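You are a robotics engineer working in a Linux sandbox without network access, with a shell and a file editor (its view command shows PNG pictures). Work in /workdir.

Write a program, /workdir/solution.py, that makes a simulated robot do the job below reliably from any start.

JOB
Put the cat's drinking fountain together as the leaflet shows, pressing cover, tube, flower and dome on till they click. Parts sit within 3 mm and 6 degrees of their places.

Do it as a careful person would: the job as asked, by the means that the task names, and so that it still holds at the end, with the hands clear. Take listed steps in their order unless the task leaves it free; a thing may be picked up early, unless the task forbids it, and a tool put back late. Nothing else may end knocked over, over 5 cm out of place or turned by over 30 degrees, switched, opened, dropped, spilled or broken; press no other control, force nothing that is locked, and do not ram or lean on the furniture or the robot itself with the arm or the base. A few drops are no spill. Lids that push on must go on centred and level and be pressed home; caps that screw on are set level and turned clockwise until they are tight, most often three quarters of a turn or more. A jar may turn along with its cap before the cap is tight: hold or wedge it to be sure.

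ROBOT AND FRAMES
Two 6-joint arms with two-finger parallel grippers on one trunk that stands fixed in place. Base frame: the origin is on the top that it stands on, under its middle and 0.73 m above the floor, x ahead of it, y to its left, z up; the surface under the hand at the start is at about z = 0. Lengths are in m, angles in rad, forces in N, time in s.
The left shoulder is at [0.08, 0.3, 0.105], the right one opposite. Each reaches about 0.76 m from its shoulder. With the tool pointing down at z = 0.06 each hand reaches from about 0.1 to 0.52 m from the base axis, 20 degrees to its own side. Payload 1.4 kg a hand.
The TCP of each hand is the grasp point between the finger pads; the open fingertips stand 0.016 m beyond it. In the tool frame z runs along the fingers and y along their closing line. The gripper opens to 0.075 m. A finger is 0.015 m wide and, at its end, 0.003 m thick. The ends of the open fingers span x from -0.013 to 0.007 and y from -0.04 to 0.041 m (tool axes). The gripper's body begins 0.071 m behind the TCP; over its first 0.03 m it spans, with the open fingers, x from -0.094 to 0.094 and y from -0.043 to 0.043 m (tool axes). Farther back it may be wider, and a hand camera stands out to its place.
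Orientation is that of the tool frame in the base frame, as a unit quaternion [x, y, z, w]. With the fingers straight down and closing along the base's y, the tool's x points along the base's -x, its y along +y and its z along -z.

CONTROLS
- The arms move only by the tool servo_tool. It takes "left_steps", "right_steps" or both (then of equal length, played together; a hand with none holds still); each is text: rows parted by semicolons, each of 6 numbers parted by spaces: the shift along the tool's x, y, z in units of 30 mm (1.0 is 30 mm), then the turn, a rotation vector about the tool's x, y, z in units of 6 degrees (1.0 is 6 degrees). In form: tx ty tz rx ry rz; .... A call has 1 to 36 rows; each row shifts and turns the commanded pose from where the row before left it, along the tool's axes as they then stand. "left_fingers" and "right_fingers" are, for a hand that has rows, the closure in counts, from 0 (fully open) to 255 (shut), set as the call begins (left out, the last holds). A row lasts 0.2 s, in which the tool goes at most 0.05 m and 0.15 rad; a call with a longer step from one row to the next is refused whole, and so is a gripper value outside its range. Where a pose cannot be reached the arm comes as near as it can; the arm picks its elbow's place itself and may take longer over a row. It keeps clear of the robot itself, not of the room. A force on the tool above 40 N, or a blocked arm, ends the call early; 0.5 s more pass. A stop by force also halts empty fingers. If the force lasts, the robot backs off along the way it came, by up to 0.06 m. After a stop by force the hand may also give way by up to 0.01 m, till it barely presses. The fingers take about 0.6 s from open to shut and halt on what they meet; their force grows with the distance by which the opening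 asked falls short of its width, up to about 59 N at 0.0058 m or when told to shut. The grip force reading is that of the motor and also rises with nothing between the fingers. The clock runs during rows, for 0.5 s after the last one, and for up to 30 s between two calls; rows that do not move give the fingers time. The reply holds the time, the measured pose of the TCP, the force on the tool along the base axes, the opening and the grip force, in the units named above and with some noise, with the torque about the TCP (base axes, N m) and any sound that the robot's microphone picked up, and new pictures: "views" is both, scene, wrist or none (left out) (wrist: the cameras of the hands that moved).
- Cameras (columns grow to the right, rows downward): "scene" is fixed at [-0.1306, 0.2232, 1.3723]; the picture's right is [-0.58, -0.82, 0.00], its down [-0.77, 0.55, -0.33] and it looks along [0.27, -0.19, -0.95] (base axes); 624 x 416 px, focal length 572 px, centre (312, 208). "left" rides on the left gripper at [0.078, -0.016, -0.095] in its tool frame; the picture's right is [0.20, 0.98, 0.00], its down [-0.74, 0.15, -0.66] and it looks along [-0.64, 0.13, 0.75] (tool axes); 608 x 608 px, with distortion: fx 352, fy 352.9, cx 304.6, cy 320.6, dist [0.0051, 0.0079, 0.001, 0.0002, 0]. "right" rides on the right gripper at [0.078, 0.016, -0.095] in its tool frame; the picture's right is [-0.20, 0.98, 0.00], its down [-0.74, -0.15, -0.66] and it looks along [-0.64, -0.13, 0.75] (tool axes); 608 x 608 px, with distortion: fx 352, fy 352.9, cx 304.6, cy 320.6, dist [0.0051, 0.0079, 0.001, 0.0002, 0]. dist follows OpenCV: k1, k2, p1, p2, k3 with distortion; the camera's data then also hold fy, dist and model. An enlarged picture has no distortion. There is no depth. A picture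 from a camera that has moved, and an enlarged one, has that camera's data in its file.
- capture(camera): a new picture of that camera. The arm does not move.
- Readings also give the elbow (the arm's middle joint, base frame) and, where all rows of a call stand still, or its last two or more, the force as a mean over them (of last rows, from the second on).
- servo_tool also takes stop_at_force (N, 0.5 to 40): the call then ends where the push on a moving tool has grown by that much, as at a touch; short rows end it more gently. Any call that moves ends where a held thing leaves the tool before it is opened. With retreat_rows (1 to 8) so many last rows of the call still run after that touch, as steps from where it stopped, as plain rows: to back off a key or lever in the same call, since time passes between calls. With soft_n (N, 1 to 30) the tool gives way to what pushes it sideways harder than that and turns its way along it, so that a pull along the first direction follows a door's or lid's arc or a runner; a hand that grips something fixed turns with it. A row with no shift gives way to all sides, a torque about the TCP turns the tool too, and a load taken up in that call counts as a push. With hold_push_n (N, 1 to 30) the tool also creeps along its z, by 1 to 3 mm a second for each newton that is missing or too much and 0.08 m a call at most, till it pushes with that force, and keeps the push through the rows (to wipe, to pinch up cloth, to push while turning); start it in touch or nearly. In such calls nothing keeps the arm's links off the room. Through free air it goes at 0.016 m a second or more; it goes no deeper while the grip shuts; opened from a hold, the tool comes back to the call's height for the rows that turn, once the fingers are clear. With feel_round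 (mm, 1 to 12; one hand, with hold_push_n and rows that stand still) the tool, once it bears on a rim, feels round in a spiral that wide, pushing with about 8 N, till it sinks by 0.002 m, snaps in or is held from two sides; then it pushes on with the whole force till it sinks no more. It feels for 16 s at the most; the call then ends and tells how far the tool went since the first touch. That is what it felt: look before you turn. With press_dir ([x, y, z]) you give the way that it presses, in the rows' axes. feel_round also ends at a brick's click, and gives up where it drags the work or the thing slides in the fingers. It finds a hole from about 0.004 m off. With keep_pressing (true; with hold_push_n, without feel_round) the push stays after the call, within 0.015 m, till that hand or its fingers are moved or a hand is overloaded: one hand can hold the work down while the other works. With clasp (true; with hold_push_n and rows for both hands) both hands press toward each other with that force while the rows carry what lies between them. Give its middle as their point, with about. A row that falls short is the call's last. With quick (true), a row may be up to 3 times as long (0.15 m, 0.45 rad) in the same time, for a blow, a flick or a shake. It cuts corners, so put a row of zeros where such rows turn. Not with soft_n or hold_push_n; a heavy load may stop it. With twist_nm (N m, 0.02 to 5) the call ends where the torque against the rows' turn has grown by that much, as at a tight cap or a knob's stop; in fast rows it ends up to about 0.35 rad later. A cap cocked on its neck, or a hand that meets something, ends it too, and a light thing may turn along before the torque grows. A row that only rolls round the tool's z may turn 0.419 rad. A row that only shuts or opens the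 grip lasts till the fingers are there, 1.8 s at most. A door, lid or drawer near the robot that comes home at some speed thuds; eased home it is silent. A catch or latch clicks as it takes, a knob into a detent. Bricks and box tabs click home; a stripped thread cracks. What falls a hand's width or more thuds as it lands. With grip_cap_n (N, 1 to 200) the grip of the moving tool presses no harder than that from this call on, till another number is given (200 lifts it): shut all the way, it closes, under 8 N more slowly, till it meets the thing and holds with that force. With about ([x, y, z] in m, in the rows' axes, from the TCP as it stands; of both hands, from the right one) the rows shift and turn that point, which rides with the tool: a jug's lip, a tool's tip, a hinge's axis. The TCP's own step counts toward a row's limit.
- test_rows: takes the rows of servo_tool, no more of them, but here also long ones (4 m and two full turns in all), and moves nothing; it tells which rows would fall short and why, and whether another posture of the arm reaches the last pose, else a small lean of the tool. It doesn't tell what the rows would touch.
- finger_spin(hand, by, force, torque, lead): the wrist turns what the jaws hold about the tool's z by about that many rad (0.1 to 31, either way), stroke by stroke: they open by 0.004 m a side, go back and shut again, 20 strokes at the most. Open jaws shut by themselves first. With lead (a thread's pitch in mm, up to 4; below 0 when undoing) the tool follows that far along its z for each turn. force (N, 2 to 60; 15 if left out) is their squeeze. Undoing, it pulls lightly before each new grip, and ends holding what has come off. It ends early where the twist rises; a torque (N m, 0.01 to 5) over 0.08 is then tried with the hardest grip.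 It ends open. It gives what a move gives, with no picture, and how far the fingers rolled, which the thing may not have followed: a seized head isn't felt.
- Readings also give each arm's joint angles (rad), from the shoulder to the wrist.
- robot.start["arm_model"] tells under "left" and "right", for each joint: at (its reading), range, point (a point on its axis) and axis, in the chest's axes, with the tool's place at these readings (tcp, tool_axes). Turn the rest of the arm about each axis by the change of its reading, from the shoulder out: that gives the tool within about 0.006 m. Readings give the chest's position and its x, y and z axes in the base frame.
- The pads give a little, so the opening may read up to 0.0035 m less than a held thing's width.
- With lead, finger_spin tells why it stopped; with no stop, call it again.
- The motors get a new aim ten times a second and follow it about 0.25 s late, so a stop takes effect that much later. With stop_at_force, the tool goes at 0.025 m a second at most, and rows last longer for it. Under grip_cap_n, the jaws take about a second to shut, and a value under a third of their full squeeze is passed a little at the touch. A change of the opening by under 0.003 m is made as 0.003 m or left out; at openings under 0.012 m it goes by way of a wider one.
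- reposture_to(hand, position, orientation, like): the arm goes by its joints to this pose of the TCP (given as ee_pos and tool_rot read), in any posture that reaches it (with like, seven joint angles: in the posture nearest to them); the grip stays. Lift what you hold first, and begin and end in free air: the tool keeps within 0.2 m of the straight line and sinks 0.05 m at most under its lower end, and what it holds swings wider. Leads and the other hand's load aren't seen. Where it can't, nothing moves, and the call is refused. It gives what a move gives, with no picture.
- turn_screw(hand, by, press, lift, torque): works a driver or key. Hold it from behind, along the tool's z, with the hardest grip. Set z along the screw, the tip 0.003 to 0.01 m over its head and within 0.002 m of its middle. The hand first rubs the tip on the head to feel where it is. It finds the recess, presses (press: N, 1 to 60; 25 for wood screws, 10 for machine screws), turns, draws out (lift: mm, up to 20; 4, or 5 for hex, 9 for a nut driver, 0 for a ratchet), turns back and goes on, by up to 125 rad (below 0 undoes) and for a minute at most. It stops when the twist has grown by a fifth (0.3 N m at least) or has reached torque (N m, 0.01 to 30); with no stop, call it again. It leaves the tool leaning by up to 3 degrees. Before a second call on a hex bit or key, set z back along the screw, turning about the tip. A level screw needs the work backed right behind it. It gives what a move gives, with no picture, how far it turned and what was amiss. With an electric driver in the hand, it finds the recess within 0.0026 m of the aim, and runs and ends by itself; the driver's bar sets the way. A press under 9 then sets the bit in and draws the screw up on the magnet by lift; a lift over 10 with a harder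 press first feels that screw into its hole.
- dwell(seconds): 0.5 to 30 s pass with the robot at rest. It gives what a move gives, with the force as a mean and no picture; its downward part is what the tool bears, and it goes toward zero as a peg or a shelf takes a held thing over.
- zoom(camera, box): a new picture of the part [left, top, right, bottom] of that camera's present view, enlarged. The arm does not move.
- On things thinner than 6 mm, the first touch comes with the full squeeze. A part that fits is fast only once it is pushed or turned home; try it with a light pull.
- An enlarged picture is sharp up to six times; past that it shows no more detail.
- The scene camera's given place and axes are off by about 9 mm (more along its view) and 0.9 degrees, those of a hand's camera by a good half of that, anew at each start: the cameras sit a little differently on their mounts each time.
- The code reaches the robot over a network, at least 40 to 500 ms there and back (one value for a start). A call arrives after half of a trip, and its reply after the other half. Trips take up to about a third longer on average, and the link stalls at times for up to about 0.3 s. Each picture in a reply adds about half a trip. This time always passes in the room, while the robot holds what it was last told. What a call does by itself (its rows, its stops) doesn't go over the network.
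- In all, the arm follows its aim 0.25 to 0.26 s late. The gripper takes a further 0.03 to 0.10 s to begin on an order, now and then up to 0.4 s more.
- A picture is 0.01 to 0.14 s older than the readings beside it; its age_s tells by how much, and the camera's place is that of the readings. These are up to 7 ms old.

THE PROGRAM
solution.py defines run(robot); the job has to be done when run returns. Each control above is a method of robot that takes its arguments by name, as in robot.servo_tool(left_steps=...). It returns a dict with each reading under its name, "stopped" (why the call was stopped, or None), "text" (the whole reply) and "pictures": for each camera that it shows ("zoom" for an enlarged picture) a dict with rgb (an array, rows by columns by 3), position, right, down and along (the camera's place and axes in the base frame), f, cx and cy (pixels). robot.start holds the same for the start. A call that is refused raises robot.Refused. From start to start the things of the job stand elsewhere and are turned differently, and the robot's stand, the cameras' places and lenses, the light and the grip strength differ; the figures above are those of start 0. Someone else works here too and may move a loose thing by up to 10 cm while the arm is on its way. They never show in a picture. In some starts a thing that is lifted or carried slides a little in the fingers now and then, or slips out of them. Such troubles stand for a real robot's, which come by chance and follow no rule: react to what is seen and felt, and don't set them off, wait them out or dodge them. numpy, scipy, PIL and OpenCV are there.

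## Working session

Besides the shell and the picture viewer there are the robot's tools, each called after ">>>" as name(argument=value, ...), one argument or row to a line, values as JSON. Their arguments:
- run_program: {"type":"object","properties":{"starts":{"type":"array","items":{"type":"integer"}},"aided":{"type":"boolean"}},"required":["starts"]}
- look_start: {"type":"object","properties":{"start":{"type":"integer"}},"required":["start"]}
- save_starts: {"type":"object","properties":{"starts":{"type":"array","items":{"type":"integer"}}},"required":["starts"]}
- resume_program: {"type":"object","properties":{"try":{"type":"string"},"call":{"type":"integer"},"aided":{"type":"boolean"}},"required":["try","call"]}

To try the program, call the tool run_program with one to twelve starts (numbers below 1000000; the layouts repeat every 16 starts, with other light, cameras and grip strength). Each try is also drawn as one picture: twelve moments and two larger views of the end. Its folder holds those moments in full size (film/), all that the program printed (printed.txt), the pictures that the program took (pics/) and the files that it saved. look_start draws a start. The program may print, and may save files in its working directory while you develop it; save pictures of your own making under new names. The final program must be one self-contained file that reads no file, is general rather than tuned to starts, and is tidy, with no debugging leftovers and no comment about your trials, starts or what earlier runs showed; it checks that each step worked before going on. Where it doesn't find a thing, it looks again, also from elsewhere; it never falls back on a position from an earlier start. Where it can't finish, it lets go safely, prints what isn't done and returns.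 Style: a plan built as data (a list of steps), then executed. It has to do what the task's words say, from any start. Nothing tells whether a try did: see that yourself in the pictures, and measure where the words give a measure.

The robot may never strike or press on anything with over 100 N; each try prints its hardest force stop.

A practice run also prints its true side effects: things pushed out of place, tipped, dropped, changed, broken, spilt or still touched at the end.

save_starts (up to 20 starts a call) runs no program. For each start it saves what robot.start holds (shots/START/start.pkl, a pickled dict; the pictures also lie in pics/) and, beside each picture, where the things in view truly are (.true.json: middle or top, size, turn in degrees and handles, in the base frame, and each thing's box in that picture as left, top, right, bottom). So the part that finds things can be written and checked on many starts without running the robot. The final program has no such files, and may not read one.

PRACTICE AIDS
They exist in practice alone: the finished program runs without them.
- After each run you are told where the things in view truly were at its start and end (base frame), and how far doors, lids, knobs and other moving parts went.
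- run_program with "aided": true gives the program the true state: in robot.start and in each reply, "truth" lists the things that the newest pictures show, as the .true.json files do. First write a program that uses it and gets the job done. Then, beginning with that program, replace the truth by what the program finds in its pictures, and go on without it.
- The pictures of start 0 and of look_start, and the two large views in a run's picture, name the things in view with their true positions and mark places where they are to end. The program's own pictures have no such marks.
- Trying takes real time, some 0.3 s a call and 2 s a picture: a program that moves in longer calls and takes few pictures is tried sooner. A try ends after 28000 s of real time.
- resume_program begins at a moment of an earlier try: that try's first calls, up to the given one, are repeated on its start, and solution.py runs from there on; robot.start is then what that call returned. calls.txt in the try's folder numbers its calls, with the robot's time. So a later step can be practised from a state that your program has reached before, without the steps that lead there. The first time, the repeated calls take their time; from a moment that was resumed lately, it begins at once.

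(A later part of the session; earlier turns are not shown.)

>>> run_program(
  starts=[112,115,116,119,121,122,124,125,126,127],
  aided=true,
)

```text
start 112: the program ran to its end; ended at 1844 s after 948 calls; force stops 0; side effects: none; picture: runs/039_start112/film.png
truly, at the start (base frame, m): cordless pump middle [0.155, -0.083, 0.021], turned 130.0 degrees; impeller middle [0.284, -0.184, 0.021], turned -172.0 degrees; foam ring middle [0.152, -0.219, 0.016], turned 16.0 degrees; filter dish middle [0.441, 0.268, 0.022], turned 129.0 degrees; carbon filter middle [0.225, 0.333, 0.019], turned 41.0 degrees; carbon filter middle [0.234, -0.354, 0.019], turned -23.0 degrees; drinking plate middle [0.4, -0.225, 0.021], turned -90.0 degrees; impeller cover middle [0.191, -0.017, 0.021], turned -180.0 degrees; riser tube middle [0.23, -0.238, 0.017], turned 67.0 degrees; flower spout middle [0.181, 0.186, 0.022], turned 64.0 degrees; flower dome middle [0.226, -0.157, 0.018], turned 7.0 degrees; fountain leaflet middle [0.615, -0.164, 0.133], turned -91.0 degrees; fountain basin middle [0.375, -0.015, 0.047], turned -90.0 degrees; drying board middle [0.33, -0.015, 0.012], turned -90.0 degrees; linen napkin middle [0.568, -0.602, 0.131], its own corners [[0.735, -0.441, 0.132], [0.431, -0.437, 0.134], [0.413, -0.744, 0.131], [0.718, -0.749, 0.131]], 100% lying open
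truly, at the end (base frame, m): filter dish middle [0.375, -0.015, 0.072], turned 99.0 degrees; carbon filter middle [0.37, 0.021, 0.073], turned 99.0 degrees; drinking plate middle [0.374, -0.015, 0.09], turned -149.0 degrees; riser tube middle [0.375, -0.015, 0.086], turned -37.0 degrees; flower spout middle [0.375, -0.015, 0.12], turned -120.0 degrees; flower dome middle [0.375, -0.015, 0.134], turned 37.0 degrees; fountain leaflet middle [0.615, -0.164, 0.133], turned -91.0 degrees; fountain basin middle [0.375, -0.015, 0.047], turned -90.0 degrees; drying board middle [0.33, -0.015, 0.012], turned -90.0 degrees; linen napkin middle [0.568, -0.602, 0.131], its own corners [[0.735, -0.441, 0.132], [0.431, -0.437, 0.134], [0.413, -0.744, 0.131], [0.718, -0.749, 0.131]], 100% lying open
ENDED dome [] real 7550 cpu 223 rss 374

start 115: the program ran to its end; ended at 1691 s after 945 calls; force stops 0; side effects: none; picture: runs/039_start115/film.png
truly, at the start (base frame, m): cordless pump middle [0.075, 0.171, 0.015], turned 47.0 degrees; impeller middle [0.125, 0.062, 0.012], turned 122.0 degrees; foam ring middle [0.24, -0.167, 0.019], turned -74.0 degrees; filter dish middle [0.479, 0.226, 0.022], turned 22.0 degrees; carbon filter middle [0.285, 0.296, 0.019], turned 89.0 degrees; carbon filter middle [0.202, -0.323, 0.019], turned 75.0 degrees; drinking plate middle [0.4, -0.225, 0.021], turned -90.0 degrees; riser tube middle [0.304, -0.349, 0.017], turned 25.0 degrees; flower spout middle [0.231, 0.136, 0.022], turned 72.0 degrees; flower dome middle [0.169, -0.193, 0.018], turned -71.0 degrees; fountain leaflet middle [0.638, -0.129, 0.133], turned -99.0 degrees; fountain basin middle [0.375, -0.015, 0.047], turned -90.0 degrees;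 drying board middle [0.33, -0.015, 0.012], turned -90.0 degrees; linen napkin middle [0.568, -0.602, 0.131], its own corners [[0.735, -0.441, 0.132], [0.431, -0.437, 0.134], [0.413, -0.744, 0.131], [0.718, -0.749, 0.131]], 100% lying open; hub leaflet middle [0.61, -0.309, -0.207], turned 180.0 degrees; badge stand leaflet middle [0.175, -0.309, -0.207], turned 180.0 degrees
truly, at the end (base frame, m): filter dish middle [0.375, -0.015, 0.072], turned 81.0 degrees; carbon filter middle [0.382, 0.021, 0.073], turned 80.0 degrees; drinking plate middle [0.374, -0.015, 0.09], turned -120.0 degrees; riser tube middle [0.374, -0.015, 0.086], turned 153.0 degrees; flower spout middle [0.374, -0.015, 0.12], turned 59.0 degrees; flower dome middle [0.374, -0.015, 0.134], turned 14.0 degrees; fountain basin middle [0.375, -0.015, 0.047], turned -90.0 degrees; drying board middle [0.33, -0.015, 0.012], turned -90.0 degrees; fountain leaflet middle [0.638, -0.129, 0.133], turned -99.0 degrees; linen napkin middle [0.568, -0.602, 0.131], its own corners [[0.735, -0.441, 0.132], [0.431, -0.437, 0.134], [0.413, -0.744, 0.131], [0.718, -0.749, 0.131]], 100% lying open; badge stand leaflet middle [0.175, -0.309, -0.207], turned 180.0 degrees
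ENDED dome [] real 7047 cpu 206 rss 375

start 116: the program ran to its end; ended at 872 s after 541 calls; force stops 0; side effects: none; picture: runs/039_start116/film.png
truly, at the start (base frame, m): cordless pump middle [0.13, 0.177, 0.015], turned 135.0 degrees; impeller middle [0.285, -0.209, 0.021], turned -90.0 degrees; filter dish middle [0.398, 0.19, 0.022], turned -90.0 degrees; carbon filter middle [0.211, 0.322, 0.019], turned -76.0 degrees; carbon filter middle [0.194, -0.334, 0.019], turned -83.0 degrees; drinking plate middle [0.4, -0.225, 0.021], turned -90.0 degrees; impeller cover middle [0.168, -0.043, 0.021], turned 111.0 degrees; riser tube middle [0.271, 0.11, 0.017], turned -1.0 degrees; flower spout middle [0.242, 0.192, 0.022], turned -156.0 degrees; fountain leaflet middle [0.642, -0.152, 0.133], turned -82.0 degrees; fountain basin middle [0.375, -0.015, 0.047], turned -90.0 degrees; drying board middle [0.33, -0.015, 0.012], turned -90.0 degrees; linen napkin middle [0.568, -0.602, 0.131], its own corners [[0.735, -0.441, 0.132], [0.431, -0.437, 0.134], [0.413, -0.744, 0.131], [0.718, -0.749, 0.131]], 100% lying open; hub leaflet middle [0.61, -0.309, -0.207], turned -180.0 degrees; badge stand leaflet middle [0.175, -0.309, -0.207], turned -180.0 degrees
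truly, at the end (base frame, m): cordless pump middle [0.426, -0.022, 0.048], turned 47.0 degrees; filter dish middle [0.398, 0.19, 0.022], turned -90.0 degrees; carbon filter middle [0.211, 0.322, 0.019], turned -76.0 degrees; carbon filter middle [0.194, -0.334, 0.019], turned -83.0 degrees; drinking plate middle [0.4, -0.225, 0.021], turned -90.0 degrees; riser tube middle [0.28, -0.199, 0.038], turned 122.0 degrees; flower spout middle [0.28, -0.139, 0.022], turned -60.0 degrees; fountain basin middle [0.375, -0.015, 0.047], turned -90.0 degrees; drying board middle [0.33, -0.015, 0.012], turned -90.0 degrees; fountain leaflet middle [0.642, -0.152, 0.133], turned -82.0 degrees; linen napkin middle [0.568, -0.602, 0.131], its own corners [[0.735, -0.441, 0.132], [0.431, -0.437, 0.134], [0.413, -0.744, 0.131], [0.718, -0.749, 0.131]], 100% lying open; badge stand leaflet middle [0.175, -0.309, -0.207], turned -180.0 degrees
ENDED tube ['tube'] real 3479 cpu 150 rss 371

start 119: the program ran to its end; ended at 1875 s after 1058 calls; force stops 2, the hardest at 44 N; side effects: none; picture: runs/039_start119/film.png
truly, at the start (base frame, m): cordless pump middle [0.222, 0.11, 0.024], turned -90.0 degrees; impeller middle [0.113, 0.12, 0.012], turned 50.0 degrees; foam ring middle [0.21, -0.201, 0.019], turned 113.0 degrees; filter dish middle [0.466, 0.216, 0.022], turned -25.0 degrees; carbon filter middle [0.216, 0.31, 0.019], turned 101.0 degrees; carbon filter middle [0.207, -0.328, 0.019], turned 61.0 degrees; drinking plate middle [0.4, -0.225, 0.021], turned -90.0 degrees; impeller cover middle [0.071, -0.083, 0.012], turned 69.0 degrees; flower spout middle [0.156, 0.202, 0.019], turned -161.0 degrees; flower dome middle [0.367, -0.363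, 0.018], turned -180.0 degrees; fountain leaflet middle [0.63, -0.128, 0.133], turned -89.0 degrees; fountain basin middle [0.375, -0.015, 0.047], turned -90.0 degrees; drying board middle [0.33, -0.015, 0.012], turned -90.0 degrees; linen napkin middle [0.568, -0.602, 0.131], its own corners [[0.735, -0.441, 0.132], [0.431, -0.437, 0.134], [0.413, -0.744, 0.131], [0.718, -0.749, 0.131]], 100% lying open; hub leaflet middle [0.61, -0.309, -0.207], turned -180.0 degrees; badge stand leaflet middle [0.175, -0.309, -0.207], turned -180.0 degrees
truly, at the end (base frame, m): filter dish middle [0.375, -0.014, 0.072], turned -100.0 degrees; carbon filter middle [0.368, -0.05, 0.073], turned -100.0 degrees; drinking plate middle [0.376, -0.015, 0.09], turned -90.0 degrees; riser tube middle [0.376, -0.015, 0.086], turned -29.0 degrees; flower spout middle [0.376, -0.015, 0.12], turned 10.0 degrees; flower dome middle [0.376, -0.015, 0.134], turned -170.0 degrees; fountain basin middle [0.375, -0.015, 0.047], turned -90.0 degrees; drying board middle [0.33, -0.015, 0.012], turned -90.0 degrees; fountain leaflet middle [0.63, -0.128, 0.133], turned -89.0 degrees; linen napkin middle [0.568, -0.602, 0.131], its own corners [[0.735, -0.441, 0.132], [0.431, -0.437, 0.134], [0.413, -0.744, 0.131], [0.718, -0.749, 0.131]], 100% lying open; badge stand leaflet middle [0.175, -0.309, -0.207], turned -180.0 degrees
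ENDED dome [] real 7566 cpu 278 rss 375

start 121: the program ran to its end; ended at 1539 s after 874 calls; force stops 0; side effects: none; picture: runs/039_start121/film.png
truly, at the start (base frame, m): cordless pump middle [0.135, 0.124, 0.015], turned -121.0 degrees; impeller middle [0.242, 0.067, 0.021], turned 162.0 degrees; foam ring middle [0.195, -0.135, 0.019], turned 113.0 degrees; filter dish middle [0.443, 0.241, 0.022], turned 123.0 degrees; carbon filter middle [0.202, 0.346, 0.019], turned 120.0 degrees; carbon filter middle [0.191, -0.26, 0.019], turned -175.0 degrees; drinking plate middle [0.4, -0.225, 0.021], turned -90.0 degrees; impeller cover middle [0.222, -0.015, 0.021], turned -90.0 degrees; riser tube middle [0.122, -0.133, 0.008], turned -98.0 degrees; flower spout middle [0.257, 0.183, 0.022], turned 35.0 degrees; flower dome middle [0.169, -0.011, 0.018], turned 101.0 degrees; fountain basin middle [0.375, -0.015, 0.047], turned -90.0 degrees; fountain leaflet middle [0.65, -0.127, 0.133], turned -84.0 degrees; drying board middle [0.33, -0.015, 0.012], turned -90.0 degrees; linen napkin middle [0.568, -0.602, 0.131], its own corners [[0.735, -0.441, 0.132], [0.431, -0.437, 0.134], [0.413, -0.744, 0.131], [0.718, -0.749, 0.131]], 100% lying open
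truly, at the end (base frame, m): filter dish middle [0.375, -0.014, 0.072], turned 99.0 degrees; carbon filter middle [0.382, -0.05, 0.073], turned -80.0 degrees; drinking plate middle [0.374, -0.015, 0.09], turned -130.0 degrees; flower spout middle [0.375, -0.014, 0.12], turned -91.0 degrees; flower dome middle [0.375, -0.014, 0.134], turned 68.0 degrees; fountain basin middle [0.375, -0.015, 0.047], turned -90.0 degrees; drying board middle [0.33, -0.015, 0.012], turned -90.0 degrees; linen napkin middle [0.568, -0.602, 0.131], its own corners [[0.735, -0.441, 0.132], [0.431, -0.437, 0.134], [0.413, -0.744, 0.131], [0.718, -0.749, 0.131]], 100% lying open; fountain leaflet middle [0.65, -0.127, 0.133], turned -84.0 degrees
ENDED dome [] real 6522 cpu 206 rss 370

start 122: the program ran to its end; ended at 1260 s after 581 calls; force stops 0; side effects: none; picture: runs/039_start122/film.png
truly, at the start (base frame, m): cordless pump middle [0.355, 0.346, 0.024], turned -73.0 degrees; impeller middle [0.17, 0.122, 0.021], turned -68.0 degrees; foam ring middle [0.23, -0.159, 0.019], turned -114.0 degrees; filter dish middle [0.398, 0.19, 0.022], turned -90.0 degrees; carbon filter middle [0.243, 0.307, 0.019], turned 90.0 degrees; carbon filter middle [0.3, -0.374, 0.019], turned -90.0 degrees; drinking plate middle [0.4, -0.225, 0.021], turned -90.0 degrees; impeller cover middle [0.25, -0.054, 0.021], turned 149.0 degrees; riser tube middle [0.136, -0.109, 0.008], turned -31.0 degrees; flower spout middle [0.183, 0.208, 0.022], turned -23.0 degrees; flower dome middle [0.165, -0.39, 0.014], turned 15.0 degrees; fountain basin middle [0.375, -0.015, 0.047], turned -90.0 degrees; drying board middle [0.33, -0.015, 0.012], turned -90.0 degrees; fountain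 leaflet middle [0.664, -0.116, 0.133], turned -80.0 degrees; linen napkin middle [0.568, -0.602, 0.131], its own corners [[0.735, -0.441, 0.132], [0.431, -0.437, 0.134], [0.413, -0.744, 0.131], [0.718, -0.749, 0.131]], 100% lying open
truly, at the end (base frame, m): filter dish middle [0.398, 0.19, 0.022], turned -90.0 degrees; carbon filter middle [0.243, 0.307, 0.019], turned 90.0 degrees; carbon filter middle [0.3, -0.374, 0.019], turned -90.0 degrees; drinking plate middle [0.4, -0.225, 0.021], turned -90.0 degrees; riser tube middle [0.222, -0.075, 0.038], turned -67.0 degrees; flower spout middle [0.183, 0.208, 0.022], turned -23.0 degrees; flower dome middle [0.165, -0.39, 0.014], turned 15.0 degrees; fountain basin middle [0.375, -0.015, 0.047], turned -90.0 degrees; drying board middle [0.33, -0.015, 0.012], turned -90.0 degrees; linen napkin middle [0.568, -0.602, 0.131], its own corners [[0.735, -0.441, 0.132], [0.431, -0.437, 0.134], [0.413, -0.744, 0.131], [0.718, -0.749, 0.131]], 100% lying open; fountain leaflet middle [0.664, -0.116, 0.133], turned -80.0 degrees
ENDED tube ['tube'] real 4537 cpu 287 rss 376

start 124: the program ran to its end; ended at 1497 s after 912 calls; force stops 0; side effects: none; picture: runs/039_start124/film.png
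truly, at the start (base frame, m): cordless pump middle [0.181, 0.048, 0.024], turned -53.0 degrees; impeller middle [0.108, 0.162, 0.012], turned -45.0 degrees; foam ring middle [0.196, -0.137, 0.019], turned 9.0 degrees; filter dish middle [0.5, 0.186, 0.021], turned -172.0 degrees; carbon filter middle [0.243, 0.307, 0.019], turned 90.0 degrees; carbon filter middle [0.243, -0.337, 0.019], turned -90.0 degrees; drinking plate middle [0.4, -0.225, 0.021], turned -90.0 degrees; impeller cover middle [0.187, -0.028, 0.021], turned -168.0 degrees; riser tube middle [0.21, -0.223, 0.017], turned -60.0 degrees; flower spout middle [0.305, 0.195, 0.022], turned -111.0 degrees; fountain leaflet middle [0.633, -0.16, 0.133], turned -90.0 degrees; fountain basin middle [0.375, -0.015, 0.047], turned -90.0 degrees; drying board middle [0.33, -0.015, 0.012], turned -90.0 degrees; linen napkin middle [0.568, -0.602, 0.131], its own corners [[0.735, -0.441, 0.132], [0.431, -0.437, 0.134], [0.413, -0.744, 0.131], [0.718, -0.749, 0.131]], 100% lying open
truly, at the end (base frame, m): filter dish middle [0.375, -0.015, 0.072], turned 99.0 degrees; carbon filter middle [0.37, 0.021, 0.073], turned 98.0 degrees; drinking plate middle [0.374, -0.016, 0.09], turned -50.0 degrees; flower spout middle [0.375, -0.015, 0.12], turned 90.0 degrees; flower dome middle [0.375, -0.015, 0.134], turned 116.0 degrees; fountain basin middle [0.375, -0.015, 0.047], turned -90.0 degrees; drying board middle [0.33, -0.015, 0.012], turned -90.0 degrees; fountain leaflet middle [0.633, -0.16, 0.133], turned -90.0 degrees; linen napkin middle [0.568, -0.602, 0.131], its own corners [[0.735, -0.441, 0.132], [0.431, -0.437, 0.134], [0.413, -0.744, 0.131], [0.718, -0.749, 0.131]], 100% lying open
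ENDED dome [] real 6444 cpu 218 rss 370

start 125: the program ran to its end; ended at 1378 s after 844 calls; force stops 0; side effects: none; picture: runs/039_start125/film.png
truly, at the start (base frame, m): cordless pump middle [0.177, -0.084, 0.024], turned -174.0 degrees; impeller middle [0.204, 0.073, 0.021], turned 167.0 degrees; foam ring middle [0.182, -0.169, 0.019], turned -9.0 degrees; filter dish middle [0.446, 0.218, 0.022], turned -7.0 degrees; carbon filter middle [0.257, 0.267, 0.019], turned -10.0 degrees; carbon filter middle [0.243, -0.337, 0.019], turned -90.0 degrees; drinking plate middle [0.4, -0.225, 0.021], turned -90.0 degrees; impeller cover middle [0.108, 0.194, 0.012], turned -30.0 degrees; riser tube middle [0.262, -0.193, 0.017], turned -9.0 degrees; flower spout middle [0.266, 0.133, 0.022], turned 94.0 degrees; flower dome middle [0.2, -0.251, 0.018], turned -118.0 degrees; fountain leaflet middle [0.605, -0.138, 0.133], turned -89.0 degrees; fountain basin middle [0.375, -0.015, 0.047], turned -90.0 degrees; drying board middle [0.33, -0.015, 0.012], turned -90.0 degrees; linen napkin middle [0.568, -0.602, 0.131], its own corners [[0.735, -0.441, 0.132], [0.431, -0.437, 0.134], [0.413, -0.744, 0.131], [0.718, -0.749, 0.131]], 100% lying open
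truly, at the end (base frame, m): filter dish middle [0.375, -0.014, 0.072], turned -100.0 degrees; carbon filter middle [0.381, 0.023, 0.073], turned 80.0 degrees; drinking plate middle [0.375, -0.015, 0.09], turned -20.0 degrees; flower spout middle [0.375, -0.015, 0.12], turned -30.0 degrees; flower dome middle [0.375, -0.015, 0.134], turned -148.0 degrees; fountain basin middle [0.375, -0.015, 0.047], turned -90.0 degrees; fountain leaflet middle [0.605, -0.138, 0.133], turned -89.0 degrees; drying board middle [0.33, -0.015, 0.012], turned -90.0 degrees; linen napkin middle [0.568, -0.602, 0.131], its own corners [[0.735, -0.441, 0.132], [0.431, -0.437, 0.134], [0.413, -0.744, 0.131], [0.718, -0.749, 0.131]], 100% lying open
ENDED dome [] real 5935 cpu 198 rss 374

start 126: the program ran to its end; ended at 1788 s after 988 calls; force stops 0; side effects: none; picture: runs/039_start126/film.png
truly, at the start (base frame, m): cordless pump middle [0.144, -0.173, 0.015], turned 8.0 degrees; impeller middle [0.205, 0.078, 0.021], turned -46.0 degrees; foam ring middle [0.141, -0.109, 0.014], turned 7.0 degrees; filter dish middle [0.459, 0.188, 0.022], turned 179.0 degrees; carbon filter middle [0.243, 0.307, 0.019], turned 90.0 degrees; carbon filter middle [0.202, -0.344, 0.019], turned -13.0 degrees; drinking plate middle [0.365, -0.236, 0.021], turned 175.0 degrees; impeller cover middle [0.183, -0.001, 0.021], turned -179.0 degrees; riser tube middle [0.193, -0.052, 0.017], turned -67.0 degrees; flower spout middle [0.246, 0.153, 0.022], turned 10.0 degrees; flower dome middle [0.214, -0.182, 0.018], turned 49.0 degrees; fountain leaflet middle [0.616, -0.181, 0.133], turned -87.0 degrees; fountain basin middle [0.375, -0.015, 0.047], turned -90.0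 degrees; drying board middle [0.33, -0.015, 0.012], turned -90.0 degrees; linen napkin middle [0.568, -0.602, 0.131], its own corners [[0.735, -0.441, 0.132], [0.431, -0.437, 0.134], [0.413, -0.744, 0.131], [0.718, -0.749, 0.131]], 100% lying open
truly, at the end (base frame, m): drinking plate middle [0.376, -0.014, 0.09], turned -115.0 degrees; riser tube middle [0.375, -0.016, 0.086], turned 152.0 degrees; flower spout middle [0.299, 0.18, 0.022], turned -80.0 degrees; flower dome middle [0.214, -0.182, 0.018], turned 49.0 degrees; fountain leaflet middle [0.616, -0.181, 0.133], turned -87.0 degrees; fountain basin middle [0.375, -0.015, 0.047], turned -90.0 degrees; drying board middle [0.33, -0.015, 0.012], turned -90.0 degrees; linen napkin middle [0.568, -0.602, 0.131], its own corners [[0.735, -0.441, 0.132], [0.431, -0.437, 0.134], [0.413, -0.744, 0.131], [0.718, -0.749, 0.131]], 100% lying open
ENDED plate ['plate'] real 6981 cpu 296 rss 367

start 127: the program ran to its end; ended at 1916 s after 1158 calls; force stops 0; side effects: wf pad0 is still touched; picture: runs/039_start127/film.png
truly, at the start (base frame, m): cordless pump middle [0.155, -0.029, 0.021], turned -163.0 degrees; impeller middle [0.23, 0.161, 0.021], turned 46.0 degrees; foam ring middle [0.097, 0.144, 0.01], turned 147.0 degrees; filter dish middle [0.471, 0.294, 0.022], turned 36.0 degrees; carbon filter middle [0.243, 0.357, 0.019], turned 90.0 degrees; carbon filter middle [0.243, -0.287, 0.019], turned -90.0 degrees; drinking plate middle [0.4, -0.175, 0.021], turned -90.0 degrees; impeller cover middle [0.167, -0.183, 0.021], turned -82.0 degrees; riser tube middle [0.127, -0.119, 0.008], turned 126.0 degrees; flower spout middle [0.287, 0.236, 0.022], turned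 -164.0 degrees; flower dome middle [0.265, -0.201, 0.018], turned 148.0 degrees; fountain basin middle [0.375, 0.035, 0.047], turned -90.0 degrees; fountain leaflet middle [0.632, -0.134, 0.133], turned -93.0 degrees; drying board middle [0.33, 0.035, 0.012], turned -90.0 degrees; linen napkin middle [0.568, -0.552, 0.131], its own corners [[0.735, -0.391, 0.132], [0.431, -0.387, 0.134], [0.413, -0.694, 0.131], [0.718, -0.699, 0.131]], 100% lying open
truly, at the end (base frame, m): cordless pump middle [0.376, 0.035, 0.032], turned -84.0 degrees; foam ring middle [0.375, 0.034, 0.033], turned 104.0 degrees; filter dish middle [0.375, 0.035, 0.072], turned 49.0 degrees; carbon filter middle [0.369, 0.073, 0.101], turned 99.0 degrees; carbon filter middle [0.261, -0.119, 0.019], turned -40.0 degrees; drinking plate middle [0.4, -0.175, 0.021], turned -90.0 degrees; impeller cover middle [0.376, 0.035, 0.055], turned -3.0 degrees; riser tube middle [0.376, 0.035, 0.086], turned 15.0 degrees; flower spout middle [0.299, 0.179, 0.022], turned 160.0 degrees; fountain basin middle [0.375, 0.035, 0.047], turned -90.0 degrees; drying board middle [0.33, 0.035, 0.012], turned -90.0 degrees; fountain leaflet middle [0.632, -0.134, 0.133], turned -93.0 degrees
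ENDED second filter ['first filter', 'TIME'] real 8411 cpu 287 rss 369
```

```bash
cd /workdir; ls runs | tail -12; wc -l src/*.py; for s in 112 115 116 119 121 122 124 125 126 127; do echo "== $s"; grep -i "gauge" runs/039_start$s/notes.txt | cut -c1-220; done
```

```text
038_start98
038_start99
039_start112
039_start115
039_start116
039_start119
039_start121
039_start122
039_start124
039_start125
039_start126
039_start127
    89 src/00_head.py
   183 src/10_shape.py
    48 src/15_parts.py
   142 src/20_view.py
   115 src/25_fit.py
   488 src/30_arm.py
   184 src/40_find.py
   177 src/45_room.py
   149 src/50_space.py
   204 src/55_scout.py
   228 src/60_handle.py
   462 src/70_build.py
  2469 total
== 112
#476 t914 gauge l pic 97 0.58/117 0.85/113 -0.8446 elev 34.7648 [ 0.2  0.7  1.3 -0.5 -0.5 -0.1]
#479 t918 gauge r pic 98 0.54/142 0.79/124 0.0117 elev 28.5085 [ 1.9  1.5 -0.1 -0.5  0.1 -0.9]
#482 t921 gauge l pic 99 0.58/115 0.87/113 -0.7475 elev 34.7383 [ 0.4  0.6  1.3 -0.5 -0.5  0.1]
#485 t929 gauge r pic 100 0.67/135 0.88/93 -0.7156 elev 35.8059 [ 2.7  1.5  1.1  0.2  0.4 -0.2]
GAUGE -0.73 up False [0.222, -0.075, 0.038] [0.222, -0.075, 0.072] 0
== 115
#410 t735 gauge l pic 97 0.66/183 0.80/111 -1.0616 elev 35.7979 [ 2.6  0.5  2.1 -0.7  0.3  0.3]
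#413 t739 gauge r pic 98 0.63/221 0.93/123 -0.2426 elev 33.5549 [ 1.   1.3  1.3  0.2 -0.4 -0.2]
#416 t744 gauge l pic 99 0.70/167 0.78/150 0.5059 elev 20.6285 [ 0.7 -0.2  2.7 -0.5  0.2 -1.2]
#419 t746 gauge r pic 100 0.64/220 0.93/123 -0.2212 elev 33.4713 [ 1.   1.4  1.3  0.2 -0.4 -0.3]
GAUGE -0.23 up False [0.222, -0.074, 0.038] [0.222, -0.074, 0.072] 0
== 116
#395 t631 gauge l pic 87 0.56/178 0.75/131 0.6653 elev 25.1173 [ 6.4 -0.6  3.2 -0.5  0.6  1.2]
#398 t638 gauge r pic 88 0.58/175 0.94/129 1.1484 elev 31.4938 [ 2.7  0.7  3.3 -0.1 -0.4  0.1]
#401 t641 gauge l pic 89 0.59/177 0.67/153 1.7281 elev 21.7985 [ 4.2 -1.5  3.5 -0.3  0.  -1. ]
#404 t643 gauge r pic 90 0.59/173 0.93/129 1.1946 elev 31.4211 [ 2.5  0.7  3.3 -0.1 -0.4  0. ]
GAUGE 1.17 up True [0.223, -0.075, 0.038] [0.223, -0.075, 0.073] 0
== 119
#493 t883 gauge l pic 100 0.59/193 0.76/140 0.7758 elev 27.6093 [ 0.9 -3.5  3.3 -0.6  0.4 -0.7]
#496 t886 gauge r pic 101 0.59/185 0.93/120 1.0663 elev 36.2974 [-0.9  0.2  3.2 -0.2 -0.5 -0.2]
#499 t890 gauge l pic 102 0.59/148 0.77/152 0.9533 elev 20.6318 [ 2.4  0.   3.3 -0.4  0.1  1.1]
#502 t892 gauge r pic 103 0.58/184 0.94/120 1.0957 elev 36.185 [-1.   0.2  3.3 -0.2 -0.5 -0.3]
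GAUGE 1.01 up True [0.221, -0.075, 0.038] [0.221, -0.075, 0.073] 0
== 121
#378 t672 gauge l pic 83 0.57/177 0.68/144 0.6646 elev 23.6098 [ 4.6  2.2  4.5 -0.3 -0.1  1.5]
#381 t675 gauge r pic 84 0.59/182 0.88/135 0.9494 elev 30.6366 [ 1.4 -2.1  0.8 -0.8 -0.4 -0.4]
#384 t679 gauge l pic 85 0.71/162 0.77/134 2.4681 elev 20.5031 [ 3.  -6.3  3.3 -0.4 -0.   0. ]
#387 t681 gauge r pic 86 0.60/178 0.88/135 0.9415 elev 30.5521 [ 1.2 -2.   0.9 -0.8 -0.4 -0.3]
GAUGE 0.95 up True [0.222, -0.075, 0.038] [0.222, -0.075, 0.073] 0
== 122
== 124
#421 t696 gauge l pic 103 0.59/146 0.78/114 0.4274 elev 36.8299 [ 2.8  0.6  4.9 -0.8  0.  -0. ]
#424 t702 gauge r pic 104 0.66/172 0.94/126 0.8708 elev 32.2715 [ 1.6  0.3  2.2  0.5  0.2 -0.2]
#427 t706 gauge l pic 105 0.66/226 0.87/94 0.2541 elev 43.4525 [ 2.5 -0.2  3.1 -0.6  0.   0.4]
#430 t708 gauge r pic 106 0.65/171 0.94/127 0.8585 elev 32.2076 [ 1.6  0.   2.1  0.5  0.2 -0.2]
GAUGE 0.64 up True [0.222, -0.075, 0.038] [0.222, -0.075, 0.073] 0
== 125
#421 t669 gauge l pic 103 0.61/207 0.78/112 -0.9488 elev 34.9451 [ 2.7  1.6  1.5 -0.8  0.2  0.4]
#424 t672 gauge r pic 104 0.59/182 0.92/126 -0.1966 elev 31.6001 [-0.1  0.  -0.5 -0.5 -0.1 -0.4]
#427 t677 gauge l pic 105 0.53/190 0.73/147 0.2104 elev 20.6751 [-0.1 -0.   1.6 -1.  -0.3  0.5]
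#430 t685 gauge r pic 106 0.64/219 0.93/99 -0.5345 elev 40.6526 [0.5 0.4 1.9 0.1 0.2 0.1]
GAUGE -0.37 up False [0.222, -0.075, 0.038] [0.222, -0.075, 0.072] 0
== 126
#421 t753 gauge l pic 98 0.62/187 0.63/151 2.8824 elev 24.3987 [ 3.  -7.   2.2 -0.5  0.1  1. ]
#424 t757 gauge r pic 99 0.62/159 0.93/124 1.0526 elev 35.1712 [ 1.5 -1.1  3.  -0.1 -0.4 -0.3]
#427 t760 gauge l pic 100 0.60/186 0.62/152 3.0062 elev 24.313 [ 2.4 -6.8  2.3 -0.5  0.1  0.3]
#430 t762 gauge r pic 101 0.62/159 0.93/125 1.0668 elev 35.1051 [ 1.4 -1.1  2.9 -0.1 -0.4 -0.3]
GAUGE 1.97 up True [0.222, -0.075, 0.038] [0.222, -0.075, 0.073] 0
== 127
#395 t689 gauge l pic 80 0.55/176 0.84/135 0.5047 elev 28.0907 [ 2.4  1.2  0.4 -0.5  0.1  0.1]
#398 t694 gauge r pic 81 0.56/139 0.93/134 -0.3138 elev 29.4961 [ 0.8  1.7  2.4  0.2 -0.5 -0.2]
#401 t698 gauge l pic 82 0.57/203 0.79/122 -0.8287 elev 33.037 [ 2.9  2.   0.6 -0.4  0.3 -0.4]
#404 t707 gauge r pic 83 0.64/240 0.87/95 -0.933 elev 41.9129 [ 2.9  0.7  1.2  0.1  0.4 -0.2]
GAUGE -0.57 up False [0.221, -0.025, 0.038] [0.221, -0.025, 0.072] 0
```

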